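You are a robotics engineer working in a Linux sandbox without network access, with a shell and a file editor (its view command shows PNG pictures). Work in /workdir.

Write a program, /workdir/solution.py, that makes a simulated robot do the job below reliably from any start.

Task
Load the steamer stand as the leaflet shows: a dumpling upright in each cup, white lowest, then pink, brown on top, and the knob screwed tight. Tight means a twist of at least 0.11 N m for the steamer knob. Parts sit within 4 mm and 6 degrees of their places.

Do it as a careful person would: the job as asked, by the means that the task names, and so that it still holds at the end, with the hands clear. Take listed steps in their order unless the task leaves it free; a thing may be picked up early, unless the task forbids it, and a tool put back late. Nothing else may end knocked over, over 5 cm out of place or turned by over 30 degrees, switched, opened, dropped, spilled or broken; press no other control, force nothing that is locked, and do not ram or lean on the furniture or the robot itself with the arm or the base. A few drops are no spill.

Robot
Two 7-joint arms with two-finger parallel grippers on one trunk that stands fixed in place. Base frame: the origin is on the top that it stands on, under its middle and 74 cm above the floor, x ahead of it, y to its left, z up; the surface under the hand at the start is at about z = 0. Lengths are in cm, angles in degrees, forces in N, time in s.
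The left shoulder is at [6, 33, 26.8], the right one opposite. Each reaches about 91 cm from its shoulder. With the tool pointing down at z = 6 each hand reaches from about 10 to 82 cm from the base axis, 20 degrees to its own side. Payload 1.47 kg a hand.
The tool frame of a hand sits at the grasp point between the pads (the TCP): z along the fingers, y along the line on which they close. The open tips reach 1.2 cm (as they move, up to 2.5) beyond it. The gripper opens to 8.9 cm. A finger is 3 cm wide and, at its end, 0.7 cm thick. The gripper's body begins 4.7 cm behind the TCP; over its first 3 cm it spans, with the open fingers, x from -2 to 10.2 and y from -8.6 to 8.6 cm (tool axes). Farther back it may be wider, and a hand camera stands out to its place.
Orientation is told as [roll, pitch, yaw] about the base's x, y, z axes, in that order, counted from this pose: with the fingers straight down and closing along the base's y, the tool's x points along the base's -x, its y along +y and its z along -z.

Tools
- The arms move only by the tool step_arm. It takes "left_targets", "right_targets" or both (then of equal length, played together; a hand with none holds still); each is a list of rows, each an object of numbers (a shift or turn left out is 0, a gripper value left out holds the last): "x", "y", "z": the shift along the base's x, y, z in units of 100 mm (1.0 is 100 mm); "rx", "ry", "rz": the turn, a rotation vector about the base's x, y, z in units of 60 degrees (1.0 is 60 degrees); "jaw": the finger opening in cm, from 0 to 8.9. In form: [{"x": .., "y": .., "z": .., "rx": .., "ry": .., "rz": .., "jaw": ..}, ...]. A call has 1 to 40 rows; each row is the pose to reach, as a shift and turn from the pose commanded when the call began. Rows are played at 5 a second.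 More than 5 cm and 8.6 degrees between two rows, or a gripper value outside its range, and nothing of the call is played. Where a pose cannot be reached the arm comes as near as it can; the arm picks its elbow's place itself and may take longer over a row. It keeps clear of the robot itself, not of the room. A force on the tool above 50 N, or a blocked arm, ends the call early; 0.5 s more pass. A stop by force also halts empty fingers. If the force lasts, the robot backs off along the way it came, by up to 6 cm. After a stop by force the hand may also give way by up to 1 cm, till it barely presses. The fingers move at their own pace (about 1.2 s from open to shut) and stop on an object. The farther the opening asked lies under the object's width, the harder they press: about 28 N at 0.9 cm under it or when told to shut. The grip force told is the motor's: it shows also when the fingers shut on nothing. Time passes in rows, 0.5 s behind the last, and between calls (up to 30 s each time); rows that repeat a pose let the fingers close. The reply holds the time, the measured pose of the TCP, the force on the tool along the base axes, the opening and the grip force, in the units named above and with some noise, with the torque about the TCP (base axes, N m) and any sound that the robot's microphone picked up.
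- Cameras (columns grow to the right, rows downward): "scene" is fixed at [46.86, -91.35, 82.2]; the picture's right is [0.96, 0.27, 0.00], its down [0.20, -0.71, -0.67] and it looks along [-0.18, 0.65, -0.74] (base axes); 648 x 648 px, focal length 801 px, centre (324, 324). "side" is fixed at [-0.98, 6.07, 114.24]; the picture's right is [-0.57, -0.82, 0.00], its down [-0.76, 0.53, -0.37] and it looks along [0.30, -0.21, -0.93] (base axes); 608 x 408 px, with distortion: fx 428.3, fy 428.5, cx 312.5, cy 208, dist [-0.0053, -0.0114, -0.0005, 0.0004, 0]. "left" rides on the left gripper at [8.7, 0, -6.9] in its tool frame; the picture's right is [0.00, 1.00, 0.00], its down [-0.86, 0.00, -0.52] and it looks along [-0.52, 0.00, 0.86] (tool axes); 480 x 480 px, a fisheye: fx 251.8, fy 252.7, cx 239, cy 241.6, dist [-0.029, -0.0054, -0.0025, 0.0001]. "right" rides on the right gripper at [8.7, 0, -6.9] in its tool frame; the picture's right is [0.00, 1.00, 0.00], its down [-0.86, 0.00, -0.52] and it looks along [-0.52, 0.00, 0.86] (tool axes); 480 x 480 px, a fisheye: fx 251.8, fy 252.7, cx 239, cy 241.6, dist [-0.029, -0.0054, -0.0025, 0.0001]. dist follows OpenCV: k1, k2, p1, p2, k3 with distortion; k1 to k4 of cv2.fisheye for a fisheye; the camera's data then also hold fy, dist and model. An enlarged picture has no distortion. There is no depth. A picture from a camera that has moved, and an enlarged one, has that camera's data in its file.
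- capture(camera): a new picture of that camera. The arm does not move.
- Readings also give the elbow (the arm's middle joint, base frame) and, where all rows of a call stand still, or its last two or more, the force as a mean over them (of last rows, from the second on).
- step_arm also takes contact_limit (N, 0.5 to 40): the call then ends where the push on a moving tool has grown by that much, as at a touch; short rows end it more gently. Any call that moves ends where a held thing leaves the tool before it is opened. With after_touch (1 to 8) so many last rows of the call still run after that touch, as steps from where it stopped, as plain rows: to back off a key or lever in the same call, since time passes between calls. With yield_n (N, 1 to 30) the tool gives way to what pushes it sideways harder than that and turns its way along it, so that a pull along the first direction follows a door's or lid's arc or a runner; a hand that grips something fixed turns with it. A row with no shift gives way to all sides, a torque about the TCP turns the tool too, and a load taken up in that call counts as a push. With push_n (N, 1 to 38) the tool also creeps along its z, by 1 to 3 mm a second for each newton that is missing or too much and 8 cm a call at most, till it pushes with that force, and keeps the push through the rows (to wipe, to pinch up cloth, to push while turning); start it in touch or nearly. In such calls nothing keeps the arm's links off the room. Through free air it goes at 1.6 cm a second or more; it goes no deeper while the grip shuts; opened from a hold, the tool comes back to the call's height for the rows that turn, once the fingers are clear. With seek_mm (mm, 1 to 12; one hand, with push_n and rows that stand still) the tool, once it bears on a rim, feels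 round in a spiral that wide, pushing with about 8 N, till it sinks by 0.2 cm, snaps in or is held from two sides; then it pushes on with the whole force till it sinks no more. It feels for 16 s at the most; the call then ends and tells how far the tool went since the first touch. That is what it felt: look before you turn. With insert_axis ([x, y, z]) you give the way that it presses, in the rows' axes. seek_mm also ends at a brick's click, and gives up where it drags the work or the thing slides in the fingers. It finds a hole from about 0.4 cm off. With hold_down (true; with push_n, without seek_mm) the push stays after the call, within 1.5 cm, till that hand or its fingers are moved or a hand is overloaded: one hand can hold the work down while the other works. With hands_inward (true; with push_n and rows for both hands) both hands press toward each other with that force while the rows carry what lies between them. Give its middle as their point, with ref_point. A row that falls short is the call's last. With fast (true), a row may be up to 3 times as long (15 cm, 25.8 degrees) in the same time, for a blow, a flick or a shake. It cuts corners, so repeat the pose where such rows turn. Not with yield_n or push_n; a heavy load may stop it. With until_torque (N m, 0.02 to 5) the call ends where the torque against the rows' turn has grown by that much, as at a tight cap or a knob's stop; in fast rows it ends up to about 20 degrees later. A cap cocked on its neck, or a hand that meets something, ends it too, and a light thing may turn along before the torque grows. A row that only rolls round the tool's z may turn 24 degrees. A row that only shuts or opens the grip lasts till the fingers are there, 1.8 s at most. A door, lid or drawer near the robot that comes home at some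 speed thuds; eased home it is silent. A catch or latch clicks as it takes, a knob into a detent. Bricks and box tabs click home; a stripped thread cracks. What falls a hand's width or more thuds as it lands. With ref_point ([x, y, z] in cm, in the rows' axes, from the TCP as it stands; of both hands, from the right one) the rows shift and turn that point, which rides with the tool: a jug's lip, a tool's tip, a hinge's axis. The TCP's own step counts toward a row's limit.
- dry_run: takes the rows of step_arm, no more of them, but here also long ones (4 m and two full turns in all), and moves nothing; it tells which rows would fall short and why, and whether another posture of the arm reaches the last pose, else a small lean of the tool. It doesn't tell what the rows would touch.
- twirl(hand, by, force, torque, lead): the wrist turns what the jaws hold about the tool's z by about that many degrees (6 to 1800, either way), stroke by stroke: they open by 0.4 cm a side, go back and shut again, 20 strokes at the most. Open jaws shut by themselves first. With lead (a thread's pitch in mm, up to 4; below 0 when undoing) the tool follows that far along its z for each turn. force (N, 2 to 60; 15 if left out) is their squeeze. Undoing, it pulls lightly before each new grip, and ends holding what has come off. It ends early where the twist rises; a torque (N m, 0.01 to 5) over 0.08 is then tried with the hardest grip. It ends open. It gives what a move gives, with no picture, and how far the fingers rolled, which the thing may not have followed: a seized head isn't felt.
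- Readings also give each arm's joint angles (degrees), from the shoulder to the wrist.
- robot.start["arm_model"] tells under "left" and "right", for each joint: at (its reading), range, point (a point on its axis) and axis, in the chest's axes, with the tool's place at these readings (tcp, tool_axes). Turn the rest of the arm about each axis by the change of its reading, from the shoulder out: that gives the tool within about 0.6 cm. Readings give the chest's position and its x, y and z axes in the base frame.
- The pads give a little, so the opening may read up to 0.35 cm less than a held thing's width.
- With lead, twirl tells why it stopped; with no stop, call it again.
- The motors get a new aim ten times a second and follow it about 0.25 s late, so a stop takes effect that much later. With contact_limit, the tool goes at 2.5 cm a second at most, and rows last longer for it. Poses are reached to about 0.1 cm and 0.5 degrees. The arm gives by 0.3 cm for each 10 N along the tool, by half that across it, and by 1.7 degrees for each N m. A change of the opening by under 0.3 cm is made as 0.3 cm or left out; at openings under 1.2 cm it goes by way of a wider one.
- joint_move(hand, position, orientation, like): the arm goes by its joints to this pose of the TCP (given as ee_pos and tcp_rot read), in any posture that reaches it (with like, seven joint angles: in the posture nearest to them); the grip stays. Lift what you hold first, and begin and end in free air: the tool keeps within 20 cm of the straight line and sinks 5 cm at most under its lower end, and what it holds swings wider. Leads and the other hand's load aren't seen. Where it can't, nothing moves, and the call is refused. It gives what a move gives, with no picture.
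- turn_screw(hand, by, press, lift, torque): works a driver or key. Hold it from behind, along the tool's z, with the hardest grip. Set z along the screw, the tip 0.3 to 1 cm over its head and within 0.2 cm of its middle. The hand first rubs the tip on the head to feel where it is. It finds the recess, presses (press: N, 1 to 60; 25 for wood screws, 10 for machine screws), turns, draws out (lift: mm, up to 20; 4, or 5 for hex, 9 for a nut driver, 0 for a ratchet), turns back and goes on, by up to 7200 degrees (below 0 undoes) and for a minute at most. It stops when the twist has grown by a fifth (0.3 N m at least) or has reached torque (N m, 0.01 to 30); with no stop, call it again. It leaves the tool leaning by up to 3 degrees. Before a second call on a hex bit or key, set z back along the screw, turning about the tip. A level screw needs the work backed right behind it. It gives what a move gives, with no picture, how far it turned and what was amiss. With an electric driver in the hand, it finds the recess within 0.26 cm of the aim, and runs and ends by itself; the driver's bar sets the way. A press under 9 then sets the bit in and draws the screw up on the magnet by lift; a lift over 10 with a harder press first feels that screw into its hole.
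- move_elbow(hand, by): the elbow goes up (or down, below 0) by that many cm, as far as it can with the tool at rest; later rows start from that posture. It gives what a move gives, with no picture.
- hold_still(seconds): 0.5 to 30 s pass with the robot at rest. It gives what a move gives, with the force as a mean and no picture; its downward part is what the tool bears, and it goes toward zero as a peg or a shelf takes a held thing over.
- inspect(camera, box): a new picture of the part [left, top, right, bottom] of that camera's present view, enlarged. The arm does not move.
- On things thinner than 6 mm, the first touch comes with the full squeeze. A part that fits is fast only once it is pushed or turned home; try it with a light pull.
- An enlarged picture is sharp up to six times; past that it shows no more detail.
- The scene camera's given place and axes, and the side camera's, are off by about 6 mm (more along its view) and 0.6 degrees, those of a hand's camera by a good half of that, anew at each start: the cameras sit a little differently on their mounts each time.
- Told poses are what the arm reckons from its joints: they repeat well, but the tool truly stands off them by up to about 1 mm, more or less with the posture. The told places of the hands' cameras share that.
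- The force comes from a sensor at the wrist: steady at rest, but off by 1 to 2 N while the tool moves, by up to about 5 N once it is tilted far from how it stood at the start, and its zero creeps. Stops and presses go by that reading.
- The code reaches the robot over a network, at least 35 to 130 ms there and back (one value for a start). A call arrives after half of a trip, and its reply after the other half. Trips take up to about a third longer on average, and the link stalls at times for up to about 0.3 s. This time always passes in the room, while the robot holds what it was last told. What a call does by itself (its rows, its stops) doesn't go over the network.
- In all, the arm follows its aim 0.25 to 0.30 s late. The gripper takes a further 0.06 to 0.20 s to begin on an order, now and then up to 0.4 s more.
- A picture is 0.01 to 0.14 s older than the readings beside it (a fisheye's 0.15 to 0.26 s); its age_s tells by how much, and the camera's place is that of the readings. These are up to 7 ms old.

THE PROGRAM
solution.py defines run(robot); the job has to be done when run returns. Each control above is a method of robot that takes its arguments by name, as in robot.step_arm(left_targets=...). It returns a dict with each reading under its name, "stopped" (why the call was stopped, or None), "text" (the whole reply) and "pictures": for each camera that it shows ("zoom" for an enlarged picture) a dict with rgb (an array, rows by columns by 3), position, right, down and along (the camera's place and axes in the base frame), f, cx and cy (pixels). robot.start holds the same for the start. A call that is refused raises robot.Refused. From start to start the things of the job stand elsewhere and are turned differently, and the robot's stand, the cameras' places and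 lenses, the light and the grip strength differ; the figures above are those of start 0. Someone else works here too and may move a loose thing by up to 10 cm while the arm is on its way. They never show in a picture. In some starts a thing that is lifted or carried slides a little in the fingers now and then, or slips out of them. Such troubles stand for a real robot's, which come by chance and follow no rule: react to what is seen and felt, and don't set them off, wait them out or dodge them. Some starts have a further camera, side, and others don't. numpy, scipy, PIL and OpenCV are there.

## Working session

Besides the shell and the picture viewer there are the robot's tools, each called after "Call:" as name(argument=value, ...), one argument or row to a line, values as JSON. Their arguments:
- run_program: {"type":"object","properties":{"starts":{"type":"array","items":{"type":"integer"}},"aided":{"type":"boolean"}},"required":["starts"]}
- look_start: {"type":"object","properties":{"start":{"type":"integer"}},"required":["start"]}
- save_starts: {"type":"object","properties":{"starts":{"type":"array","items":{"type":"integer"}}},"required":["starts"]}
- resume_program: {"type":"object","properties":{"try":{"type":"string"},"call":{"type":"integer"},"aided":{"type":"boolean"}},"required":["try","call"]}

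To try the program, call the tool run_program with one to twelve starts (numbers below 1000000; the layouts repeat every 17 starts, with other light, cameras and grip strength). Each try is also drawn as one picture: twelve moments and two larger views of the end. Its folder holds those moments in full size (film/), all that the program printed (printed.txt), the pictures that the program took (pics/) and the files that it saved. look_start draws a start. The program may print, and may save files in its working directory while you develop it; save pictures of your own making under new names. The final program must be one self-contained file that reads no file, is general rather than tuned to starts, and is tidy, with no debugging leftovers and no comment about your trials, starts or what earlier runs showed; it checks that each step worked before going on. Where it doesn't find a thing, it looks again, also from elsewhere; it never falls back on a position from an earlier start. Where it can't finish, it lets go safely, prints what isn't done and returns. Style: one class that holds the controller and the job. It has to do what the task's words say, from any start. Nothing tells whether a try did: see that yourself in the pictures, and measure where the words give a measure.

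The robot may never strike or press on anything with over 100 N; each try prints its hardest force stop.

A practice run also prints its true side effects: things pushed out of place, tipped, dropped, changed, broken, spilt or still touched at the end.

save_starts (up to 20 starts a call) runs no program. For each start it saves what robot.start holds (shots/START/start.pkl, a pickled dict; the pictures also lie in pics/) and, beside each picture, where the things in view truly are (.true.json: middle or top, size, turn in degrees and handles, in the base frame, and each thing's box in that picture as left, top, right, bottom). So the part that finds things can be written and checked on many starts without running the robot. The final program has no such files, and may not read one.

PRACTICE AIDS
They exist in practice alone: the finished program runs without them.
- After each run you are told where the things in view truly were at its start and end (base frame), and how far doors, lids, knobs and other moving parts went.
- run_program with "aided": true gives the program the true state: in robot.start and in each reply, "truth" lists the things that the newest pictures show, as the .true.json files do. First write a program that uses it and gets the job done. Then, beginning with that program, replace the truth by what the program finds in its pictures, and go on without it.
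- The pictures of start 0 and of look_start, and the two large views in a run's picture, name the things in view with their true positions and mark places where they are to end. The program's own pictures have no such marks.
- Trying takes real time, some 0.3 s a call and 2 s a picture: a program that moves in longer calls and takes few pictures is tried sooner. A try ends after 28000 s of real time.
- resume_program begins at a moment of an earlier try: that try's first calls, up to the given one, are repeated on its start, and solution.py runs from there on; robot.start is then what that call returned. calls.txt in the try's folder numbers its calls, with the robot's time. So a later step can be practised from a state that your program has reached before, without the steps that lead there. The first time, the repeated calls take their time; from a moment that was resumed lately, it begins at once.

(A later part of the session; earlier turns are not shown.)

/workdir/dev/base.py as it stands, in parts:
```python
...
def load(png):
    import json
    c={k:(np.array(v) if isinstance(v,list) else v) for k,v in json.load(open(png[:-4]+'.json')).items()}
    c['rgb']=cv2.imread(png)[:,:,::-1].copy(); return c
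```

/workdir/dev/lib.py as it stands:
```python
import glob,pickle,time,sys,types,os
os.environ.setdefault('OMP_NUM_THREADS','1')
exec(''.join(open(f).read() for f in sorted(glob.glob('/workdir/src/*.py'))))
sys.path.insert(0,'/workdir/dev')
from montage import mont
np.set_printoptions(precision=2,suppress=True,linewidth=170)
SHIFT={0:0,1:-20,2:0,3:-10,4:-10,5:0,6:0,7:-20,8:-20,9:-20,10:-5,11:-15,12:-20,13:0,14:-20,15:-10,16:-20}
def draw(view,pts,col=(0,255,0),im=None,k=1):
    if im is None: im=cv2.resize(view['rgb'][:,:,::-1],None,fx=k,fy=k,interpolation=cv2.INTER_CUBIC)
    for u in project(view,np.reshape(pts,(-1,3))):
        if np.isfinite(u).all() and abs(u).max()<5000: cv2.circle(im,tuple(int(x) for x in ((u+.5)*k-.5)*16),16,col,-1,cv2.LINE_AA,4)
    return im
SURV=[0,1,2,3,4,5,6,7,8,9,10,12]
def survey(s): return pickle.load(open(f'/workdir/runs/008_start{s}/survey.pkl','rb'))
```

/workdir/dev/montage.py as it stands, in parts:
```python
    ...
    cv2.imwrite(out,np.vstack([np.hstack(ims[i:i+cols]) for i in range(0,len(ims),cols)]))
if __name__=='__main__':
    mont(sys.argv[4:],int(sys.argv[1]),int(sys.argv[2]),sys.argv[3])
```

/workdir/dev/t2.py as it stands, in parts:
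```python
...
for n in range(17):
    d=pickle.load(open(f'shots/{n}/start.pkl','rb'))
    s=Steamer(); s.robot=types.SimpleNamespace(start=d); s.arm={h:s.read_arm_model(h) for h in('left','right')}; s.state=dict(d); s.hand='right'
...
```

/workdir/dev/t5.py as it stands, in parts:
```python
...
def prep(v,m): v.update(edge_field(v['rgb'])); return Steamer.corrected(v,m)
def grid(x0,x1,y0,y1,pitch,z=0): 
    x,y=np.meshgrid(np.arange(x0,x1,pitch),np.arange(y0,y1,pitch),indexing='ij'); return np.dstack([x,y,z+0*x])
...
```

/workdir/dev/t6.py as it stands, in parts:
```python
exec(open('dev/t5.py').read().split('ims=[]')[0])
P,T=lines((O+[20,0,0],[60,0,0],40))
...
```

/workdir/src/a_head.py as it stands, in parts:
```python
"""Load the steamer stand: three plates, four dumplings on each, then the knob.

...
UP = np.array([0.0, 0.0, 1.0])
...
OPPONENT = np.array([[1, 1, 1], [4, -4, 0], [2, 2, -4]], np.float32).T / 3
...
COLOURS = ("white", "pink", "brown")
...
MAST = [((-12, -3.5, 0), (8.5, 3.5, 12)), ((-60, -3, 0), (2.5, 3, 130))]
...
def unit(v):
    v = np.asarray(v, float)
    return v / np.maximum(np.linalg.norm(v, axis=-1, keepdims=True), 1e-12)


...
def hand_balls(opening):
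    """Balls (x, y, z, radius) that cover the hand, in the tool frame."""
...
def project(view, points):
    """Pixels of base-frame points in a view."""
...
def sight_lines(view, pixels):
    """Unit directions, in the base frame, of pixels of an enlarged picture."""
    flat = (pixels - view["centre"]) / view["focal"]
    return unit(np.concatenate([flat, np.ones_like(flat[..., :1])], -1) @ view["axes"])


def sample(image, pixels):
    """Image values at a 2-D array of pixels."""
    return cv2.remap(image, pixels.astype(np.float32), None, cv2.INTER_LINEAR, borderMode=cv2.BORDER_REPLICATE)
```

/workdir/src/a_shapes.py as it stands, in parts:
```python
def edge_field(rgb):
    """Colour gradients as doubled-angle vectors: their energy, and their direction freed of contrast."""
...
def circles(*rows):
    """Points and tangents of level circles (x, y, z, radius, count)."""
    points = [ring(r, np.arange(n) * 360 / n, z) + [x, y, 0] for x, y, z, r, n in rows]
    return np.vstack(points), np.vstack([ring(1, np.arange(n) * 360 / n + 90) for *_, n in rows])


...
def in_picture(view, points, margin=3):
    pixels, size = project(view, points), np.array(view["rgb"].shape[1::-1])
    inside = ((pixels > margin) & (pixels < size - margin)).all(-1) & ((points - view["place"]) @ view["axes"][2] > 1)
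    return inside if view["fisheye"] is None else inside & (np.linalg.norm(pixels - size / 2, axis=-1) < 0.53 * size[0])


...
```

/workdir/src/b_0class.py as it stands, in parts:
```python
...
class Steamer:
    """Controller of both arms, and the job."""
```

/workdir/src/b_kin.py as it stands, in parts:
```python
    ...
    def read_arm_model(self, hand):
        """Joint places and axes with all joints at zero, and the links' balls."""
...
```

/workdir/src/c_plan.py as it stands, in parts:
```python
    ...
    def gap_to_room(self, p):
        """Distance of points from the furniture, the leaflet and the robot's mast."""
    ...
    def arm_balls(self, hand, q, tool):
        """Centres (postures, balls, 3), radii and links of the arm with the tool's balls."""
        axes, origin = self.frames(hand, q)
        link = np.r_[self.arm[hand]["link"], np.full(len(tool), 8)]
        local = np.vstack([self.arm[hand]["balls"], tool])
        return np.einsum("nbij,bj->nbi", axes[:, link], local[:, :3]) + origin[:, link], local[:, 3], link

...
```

View /workdir/dev/m1.png

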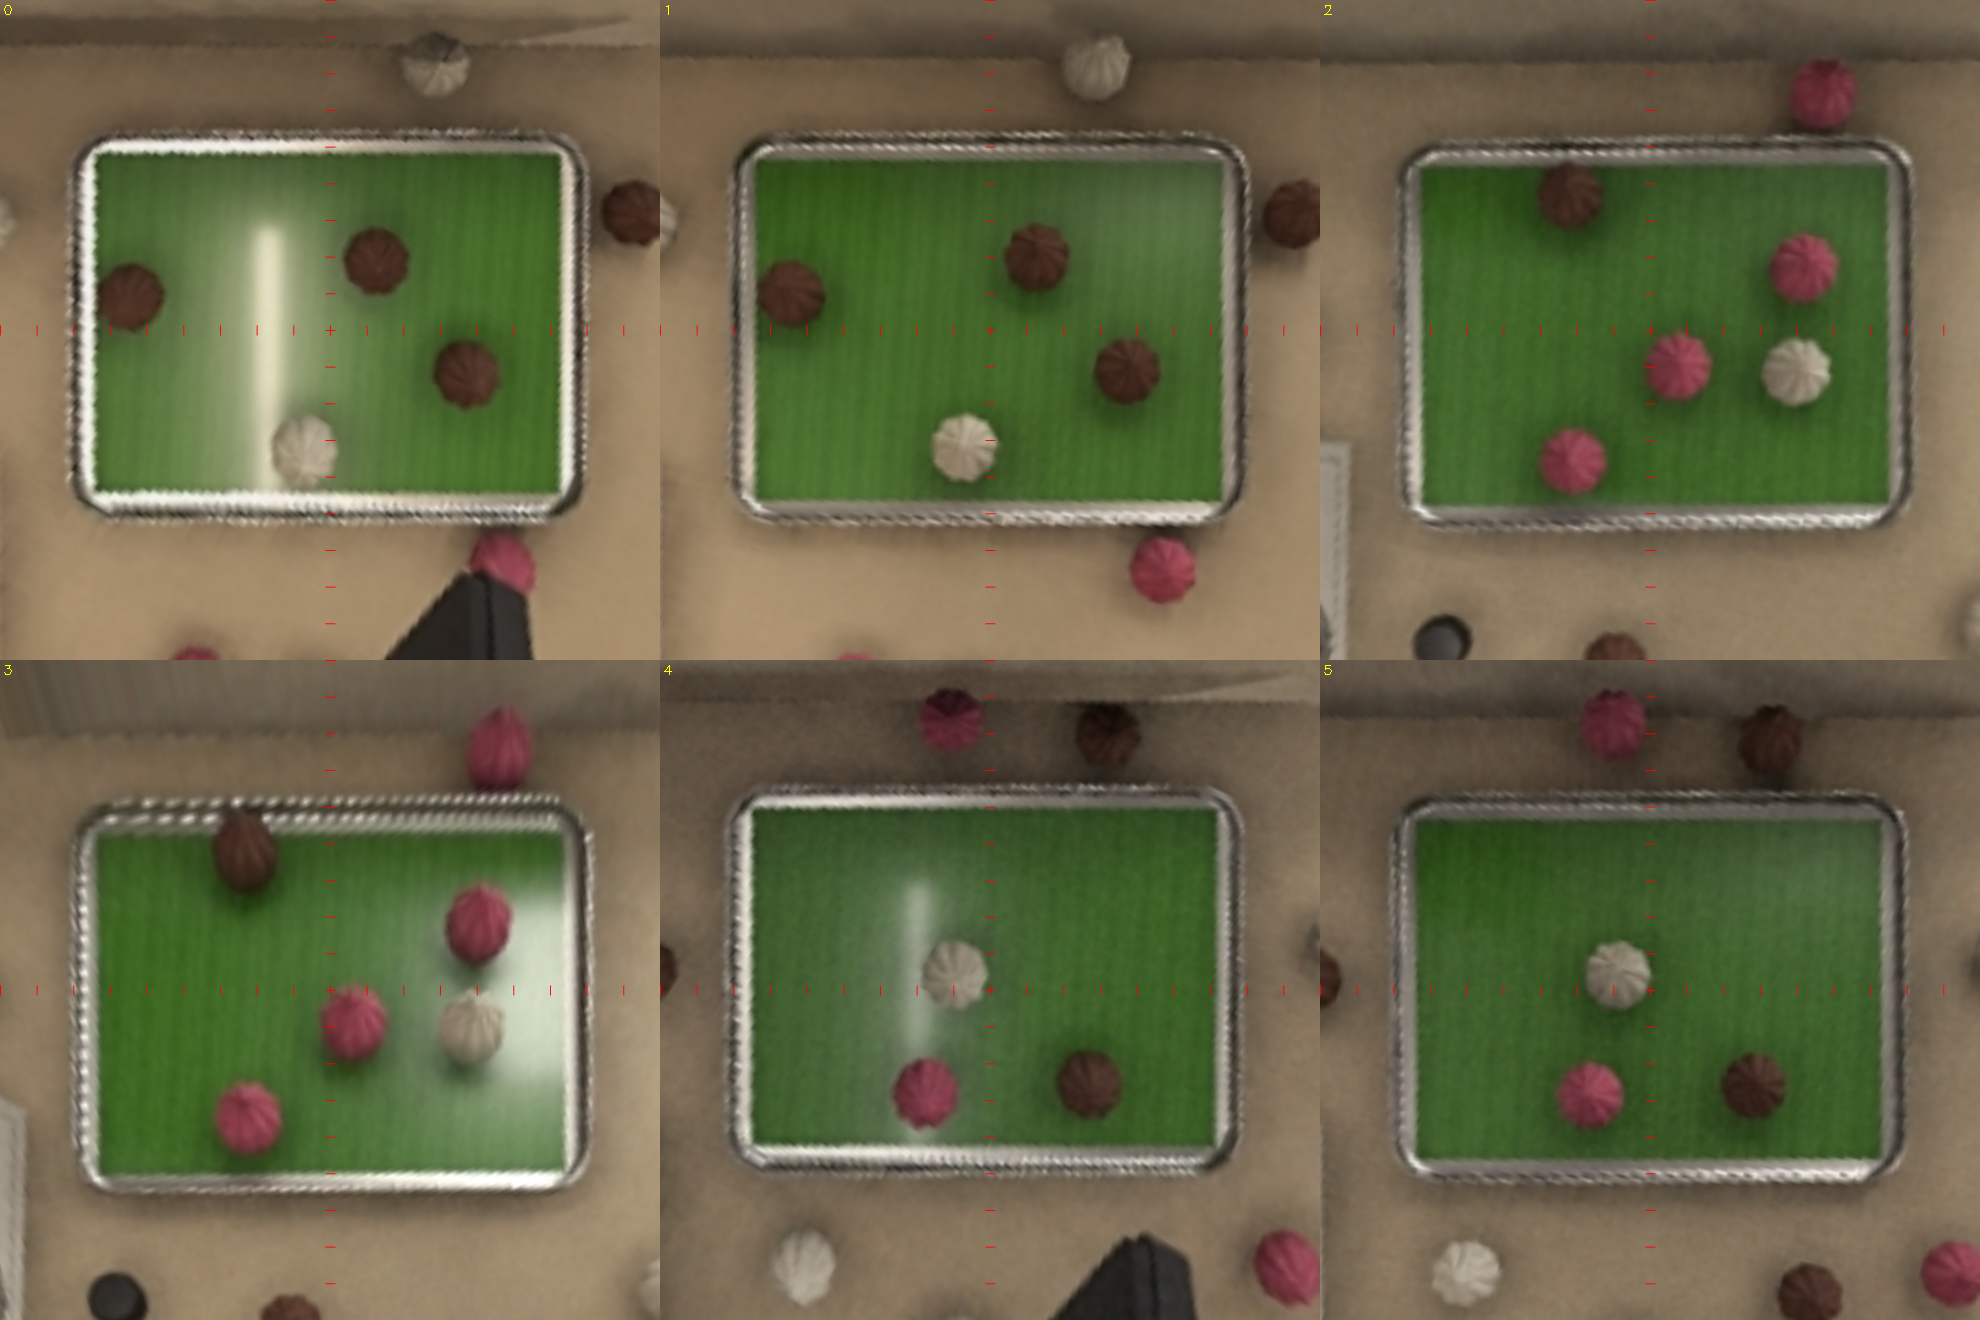

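```bash
cd /workdir && cat > dev/t8.py <<'E'
exec(open('dev/t5.py').read().split('ims=[]')[0])
PITCH=.2; GRID=grid(-6,74,-86,42,PITCH)
def mk(n,shift):
    d=pickle.load(open(f'shots/{n}/start.pkl','rb'))
    s=Steamer.__new__(Steamer); s.robot=types.SimpleNamespace(start=d); s.arm={h:s.read_arm_model(h) for h in('left','right')}; s.state=dict(d); s.hand='right'
    s.leaflet=(55,-35.5+shift); s.blocks=MAST+[((11.5,-300,0),(200,-60.1+shift,16.7)),((74,-300,0),(200,300,200))]; return s
def unhidden(s,view,pts):
    eye=view['place']; d=pts-eye; L=np.linalg.norm(d,axis=-1); d=d/L[...,None]
    B=[s.arm_balls(h,q,hand_balls(view['opening'] if h==s.hand else 8.9)) for h,q in view['joints'].items()]
    c=np.vstack([b[0][0] for b in B])-eye; r=np.concatenate([b[1] for b in B]); D=np.linalg.norm(c,axis=1); k=D>r+1.5; c,r,D=c[k],r[k],D[k]
    t=d@c.T; hit=((t>0)&(t<L[...,None]+r)&(D**2-t**2<(r+.03*D)**2)).any(-1)
    way=pts[...,None,:]-d[...,None,:]*np.array([0,4,8,12,16,20,25.])[:,None]
    return ~hit&(s.gap_to_room(way).min(-1)>-.5)&in_picture(view,pts)
def fused(s,V,z):
    F=0;W=0;C=0
    for v in V:
        g=GRID+z*UP; im=sample(v['rgb'],project(v,g)); c=g[2::5,2::5]
        w=unhidden(s,v,c)*np.clip(unit(v['place']-c)[...,2]-.55,0,1)**2
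        w=cv2.resize(w,g.shape[1::-1])
        tone=np.log(im+15.); tone=tone-np.median(tone[w>.02],0)
        F=F+edge_field(im)['direction']*w[...,None]; C=C+tone*w[...,None]; W=W+w
    return F/(W+.01)[...,None],C/(W+1e-6)[...,None],W
def match(F,P,T):
    n=int(abs(P[:,:2]).max()/PITCH)+2; K=np.zeros((2*n+1,2*n+1,2)); ij=np.rint(P[:,:2]/PITCH).astype(int)+n
    np.add.at(K,(ij[:,0],ij[:,1]),np.c_[T[:,0]**2-T[:,1]**2,-2*T[:,0]*T[:,1]]/len(P))
    return sum(cv2.filter2D(F[...,c],-1,K[...,c],borderType=cv2.BORDER_CONSTANT) for c in(0,1))
def peaks(S,apart,count):
    k=int(apart/PITCH)*2+1; S=S.astype(np.float32); pk=np.argwhere((cv2.dilate(S,cv2.getStructuringElement(cv2.MORPH_ELLIPSE,(k,k)))==S)&(S>.05))
    return [tuple(p) for p in pk[np.argsort(-S[tuple(pk.T)])][:count]]
if __name__=='__main__':
  ims=[]; rows=[]
  for n in SURV:
    o=survey(n); m=pickle.load(open(f'dev/mount{n}.pkl','rb')); V=[prep(v,m*float(sys.argv[1])) for v in o['survey']]; t0=time.time(); s=mk(n,SHIFT[n])
    T=[(t['name'].replace('steamer ','').replace(' dumpling',''),np.array(t['centre'][:2])) for t in o['truth']]
    def who(p):
        k,c=min(T,key=lambda t:np.hypot(*(t[1]-p[:2]))); d=np.hypot(*(c-p[:2])); return (k,d) if d<1.5 else ('--',d)
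    F,C,W=fused(s,V,1.4)
    S=match(F,*circles((0,0,0,7.75,200))); print(n,'plates',[(who(GRID[p])[0],'%.1f %.2f'%(who(GRID[p])[1],S[p])) for p in peaks(S,6,4)])
    S0=match(fused(s,V,.35)[0],*circles((0,0,0,6.2,200))); print('   stand',[(who(GRID[p])[0],GRID[p][:2].round(),'%.1f %.2f'%(who(GRID[p])[1],S0[p])) for p in peaks(S0,6,3)])
    S=np.maximum(match(F,*circles((0,0,0,1.72,48))),match(F,*circles((0,0,0,1.5,48)))); Cm=cv2.GaussianBlur(C,(0,0),.55/PITCH)@OPPONENT
    L=[(who(GRID[p]),GRID[p][:2],S[p],Cm[p]) for p in peaks(S,2.5,40)]
    L=[l for l in L if all(np.hypot(*(c-l[1]))>7.5 for k,c in T if k in('plate','stand')) and l[1][1]<25+SHIFT[n]]
    print('   ',sum(l[0][0] in COLOURS for l in L),'of',sum(k in COLOURS for k,c in T),'min %.2f'%min(l[2] for l in L if l[0][0] in COLOURS),'maxerr %.2f'%max(l[0][1] for l in L if l[0][0] in COLOURS),'others',[(l[1].round(),round(float(l[2]),2),l[3]) for l in L if l[0][0]=='--'][:3],'%.1fs'%(time.time()-t0))
    rows+=[(l[0][0],*l[3]) for l in L]
    if n in(0,1,2): ims+=[np.clip(np.exp(C)*[190,165,130]-15,0,255).astype(np.uint8)[:,:,::-1].copy(),np.clip(np.dstack([S*300]*3),0,255).astype(np.uint8)]
  for c in COLOURS:
    a=np.array([r[1:] for r in rows if r[0]==c]); print(c,a.mean(0),a.std(0),a.min(0),a.max(0))
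  cv2.imwrite('dev/m1.png',np.vstack([np.hstack(ims[i:i+2]) for i in (0,2,4)]))
E
python dev/t8.py 1
```

```text
0 plates [('plate', '0.1 0.93'), ('plate', '0.0 0.89'), ('plate', '0.1 0.88'), ('--', '6.0 0.38')]
   stand [('stand', array([ 14., -11.]), '0.1 0.86'), ('--', array([46., 14.]), '3.3 0.43'), ('--', array([17., 10.]), '3.3 0.42')]
    12 of 12 min 0.76 maxerr 0.28 others [(array([ 44., -17.]), 0.91, array([-0.67, -0.05, -0.2 ]))] 1.1s
1 plates [('plate', '0.0 0.92'), ('plate', '0.1 0.91'), ('plate', '0.1 0.85'), ('white', '0.7 0.44')]
   stand [('stand', array([ 21., -34.]), '0.2 0.85'), ('--', array([ 29., -56.]), '4.1 0.36'), ('--', array([ 44., -59.]), '4.5 0.35')]
    12 of 12 min 0.62 maxerr 0.36 others [(array([ 48., -46.]), 0.9, array([-0.81, -0.06, -0.2 ])), (array([ 47., -70.]), 0.43, array([-0.76, -0.68,  0.48]))] 0.9s
2 plates [('plate', '0.1 0.88'), ('plate', '0.1 0.81'), ('plate', '0.1 0.80'), ('--', '3.8 0.31')]
   stand [('stand', array([ 20., -10.]), '0.1 0.77'), ('--', array([ 28., -39.]), '1.9 0.33'), ('--', array([22., 10.]), '1.8 0.32')]
    12 of 12 min 0.69 maxerr 0.36 others [(array([ 56., -45.]), 0.86, array([-0.97, -0.04, -0.19]))] 1.0s
3 plates [('plate', '0.1 0.88'), ('plate', '0.1 0.86'), ('plate', '0.1 0.82'), ('--', '4.3 0.34')]
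   stand [('stand', array([ 18., -17.]), '0.1 0.80'), ('--', array([ 45., -57.]), '4.2 0.41'), ('--', array([ 44., -49.]), '9.4 0.36')]
    12 of 12 min 0.77 maxerr 0.32 others [(array([ 51., -36.]), 0.9, array([-0.82, -0.06, -0.19]))] 0.9s
4 plates [('plate', '0.1 0.90'), ('plate', '0.1 0.89'), ('plate', '0.1 0.59'), ('--', '12.1 0.41')]
   stand [('stand', array([ 15., -15.]), '0.1 0.83'), ('--', array([-0.,  1.]), '17.6 0.47'), ('--', array([ 44., -58.]), '4.5 0.43')]
    12 of 12 min 0.68 maxerr 0.64 others [(array([ 37., -38.]), 0.87, array([-0.71, -0.07, -0.21])), (array([  7., -80.]), 0.39, array([ 0.03, -0.02, -0.07]))] 0.9s
5 plates [('plate', '0.2 0.80'), ('plate', '0.3 0.80'), ('plate', '0.1 0.77'), ('--', '5.8 0.33')]
   stand [('stand', array([ 14., -14.]), '0.1 0.77'), ('--', array([49., -3.]), '4.9 0.38'), ('--', array([24.,  9.]), '3.3 0.38')]
    12 of 12 min 0.49 maxerr 0.32 others [(array([ 65., -42.]), 0.78, array([-0.92, -0.05, -0.2 ]))] 0.9s
6 plates [('plate', '0.1 0.92'), ('plate', '0.1 0.86'), ('plate', '0.1 0.65'), ('--', '11.3 0.39')]
   stand [('stand', array([ 21., -15.]), '0.1 0.89'), ('--', array([49., 14.]), '2.7 0.46'), ('--', array([21., 12.]), '3.4 0.43')]
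    12 of 12 min 0.76 maxerr 0.32 others [(array([ 48., -23.]), 0.9, array([-0.73, -0.05, -0.19])), (array([  7., -71.]), 0.39, array([ 0.21, -0.04, -0.12]))] 1.0s
7 plates [('plate', '0.1 0.82'), ('plate', '0.3 0.81'), ('plate', '0.2 0.70'), ('--', '13.9 0.33')]
   stand [('stand', array([ 22., -29.]), '0.2 0.77'), ('--', array([ 45., -57.]), '3.6 0.32'), ('--', array([47., 11.]), '14.0 0.32')]
    12 of 12 min 0.66 maxerr 0.32 others [(array([ 26., -43.]), 0.9, array([-0.75, -0.07, -0.2 ])), (array([ 47., -70.]), 0.51, array([-0.78, -0.69,  0.48])), (array([ 26., -70.]), 0.35, array([-0.57, -0.6 ,  0.28]))] 0.9s
8 plates [('plate', '0.1 0.88'), ('plate', '0.2 0.82'), ('plate', '0.0 0.80'), ('--', '2.3 0.34')]
   stand [('stand', array([ 29., -31.]), '0.2 0.85'), ('--', array([ 30., -59.]), '3.8 0.39'), ('--', array([ 28., -67.]), '4.2 0.36')]
    12 of 12 min 0.67 maxerr 0.45 others [(array([ 18., -32.]), 0.88, array([-0.84, -0.06, -0.19])), (array([ 47., -70.]), 0.48, array([-0.72, -0.66,  0.46]))] 0.8s
9 plates [('plate', '0.2 0.92'), ('plate', '0.1 0.92'), ('plate', '0.1 0.88'), ('--', '2.4 0.41')]
   stand [('stand', array([ 24., -27.]), '0.2 0.87'), ('--', array([-1.,  1.]), '19.3 0.39'), ('--', array([47., 10.]), '13.9 0.39')]
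    12 of 12 min 0.74 maxerr 0.22 others [(array([ 42., -45.]), 0.91, array([-0.69, -0.07, -0.2 ]))] 0.8s
10 plates [('plate', '0.1 0.89'), ('plate', '0.1 0.84'), ('plate', '0.2 0.84'), ('--', '5.8 0.32')]
   stand [('stand', array([ 26., -17.]), '0.0 0.80'), ('--', array([47., 25.]), '14.4 0.36'), ('--', array([-0.,  1.]), '24.5 0.33')]
    12 of 12 min 0.59 maxerr 0.50 others [(array([ 38., -22.]), 0.9, array([-0.69, -0.07, -0.2 ]))] 0.8s
12 plates [('plate', '0.0 0.91'), ('plate', '0.1 0.88'), ('plate', '0.1 0.87'), ('--', '4.6 0.42')]
   stand [('stand', array([ 19., -27.]), '0.2 0.78'), ('--', array([48., 11.]), '14.2 0.42'), ('--', array([ 44., -66.]), '4.0 0.39')]
    12 of 12 min 0.67 maxerr 0.36 others [(array([ 43., -37.]), 0.9, array([-0.66, -0.07, -0.22])), (array([ 47., -70.]), 0.48, array([-0.76, -0.66,  0.46])), (array([ 36., -76.]), 0.42, array([-0.35,  0.04,  0.04]))] 0.8s
white [ 0.13 -0.06 -0.1 ] [0.11 0.01 0.01] [-0.23 -0.08 -0.13] [ 0.32 -0.03 -0.07]
pink [-0.33  0.72 -0.06] [0.11 0.02 0.01] [-0.59  0.67 -0.08] [-0.17  0.75 -0.04]
brown [-0.8   0.28  0.14] [0.1  0.02 0.01] [-1.05  0.25  0.1 ] [-0.63  0.31  0.17]
```

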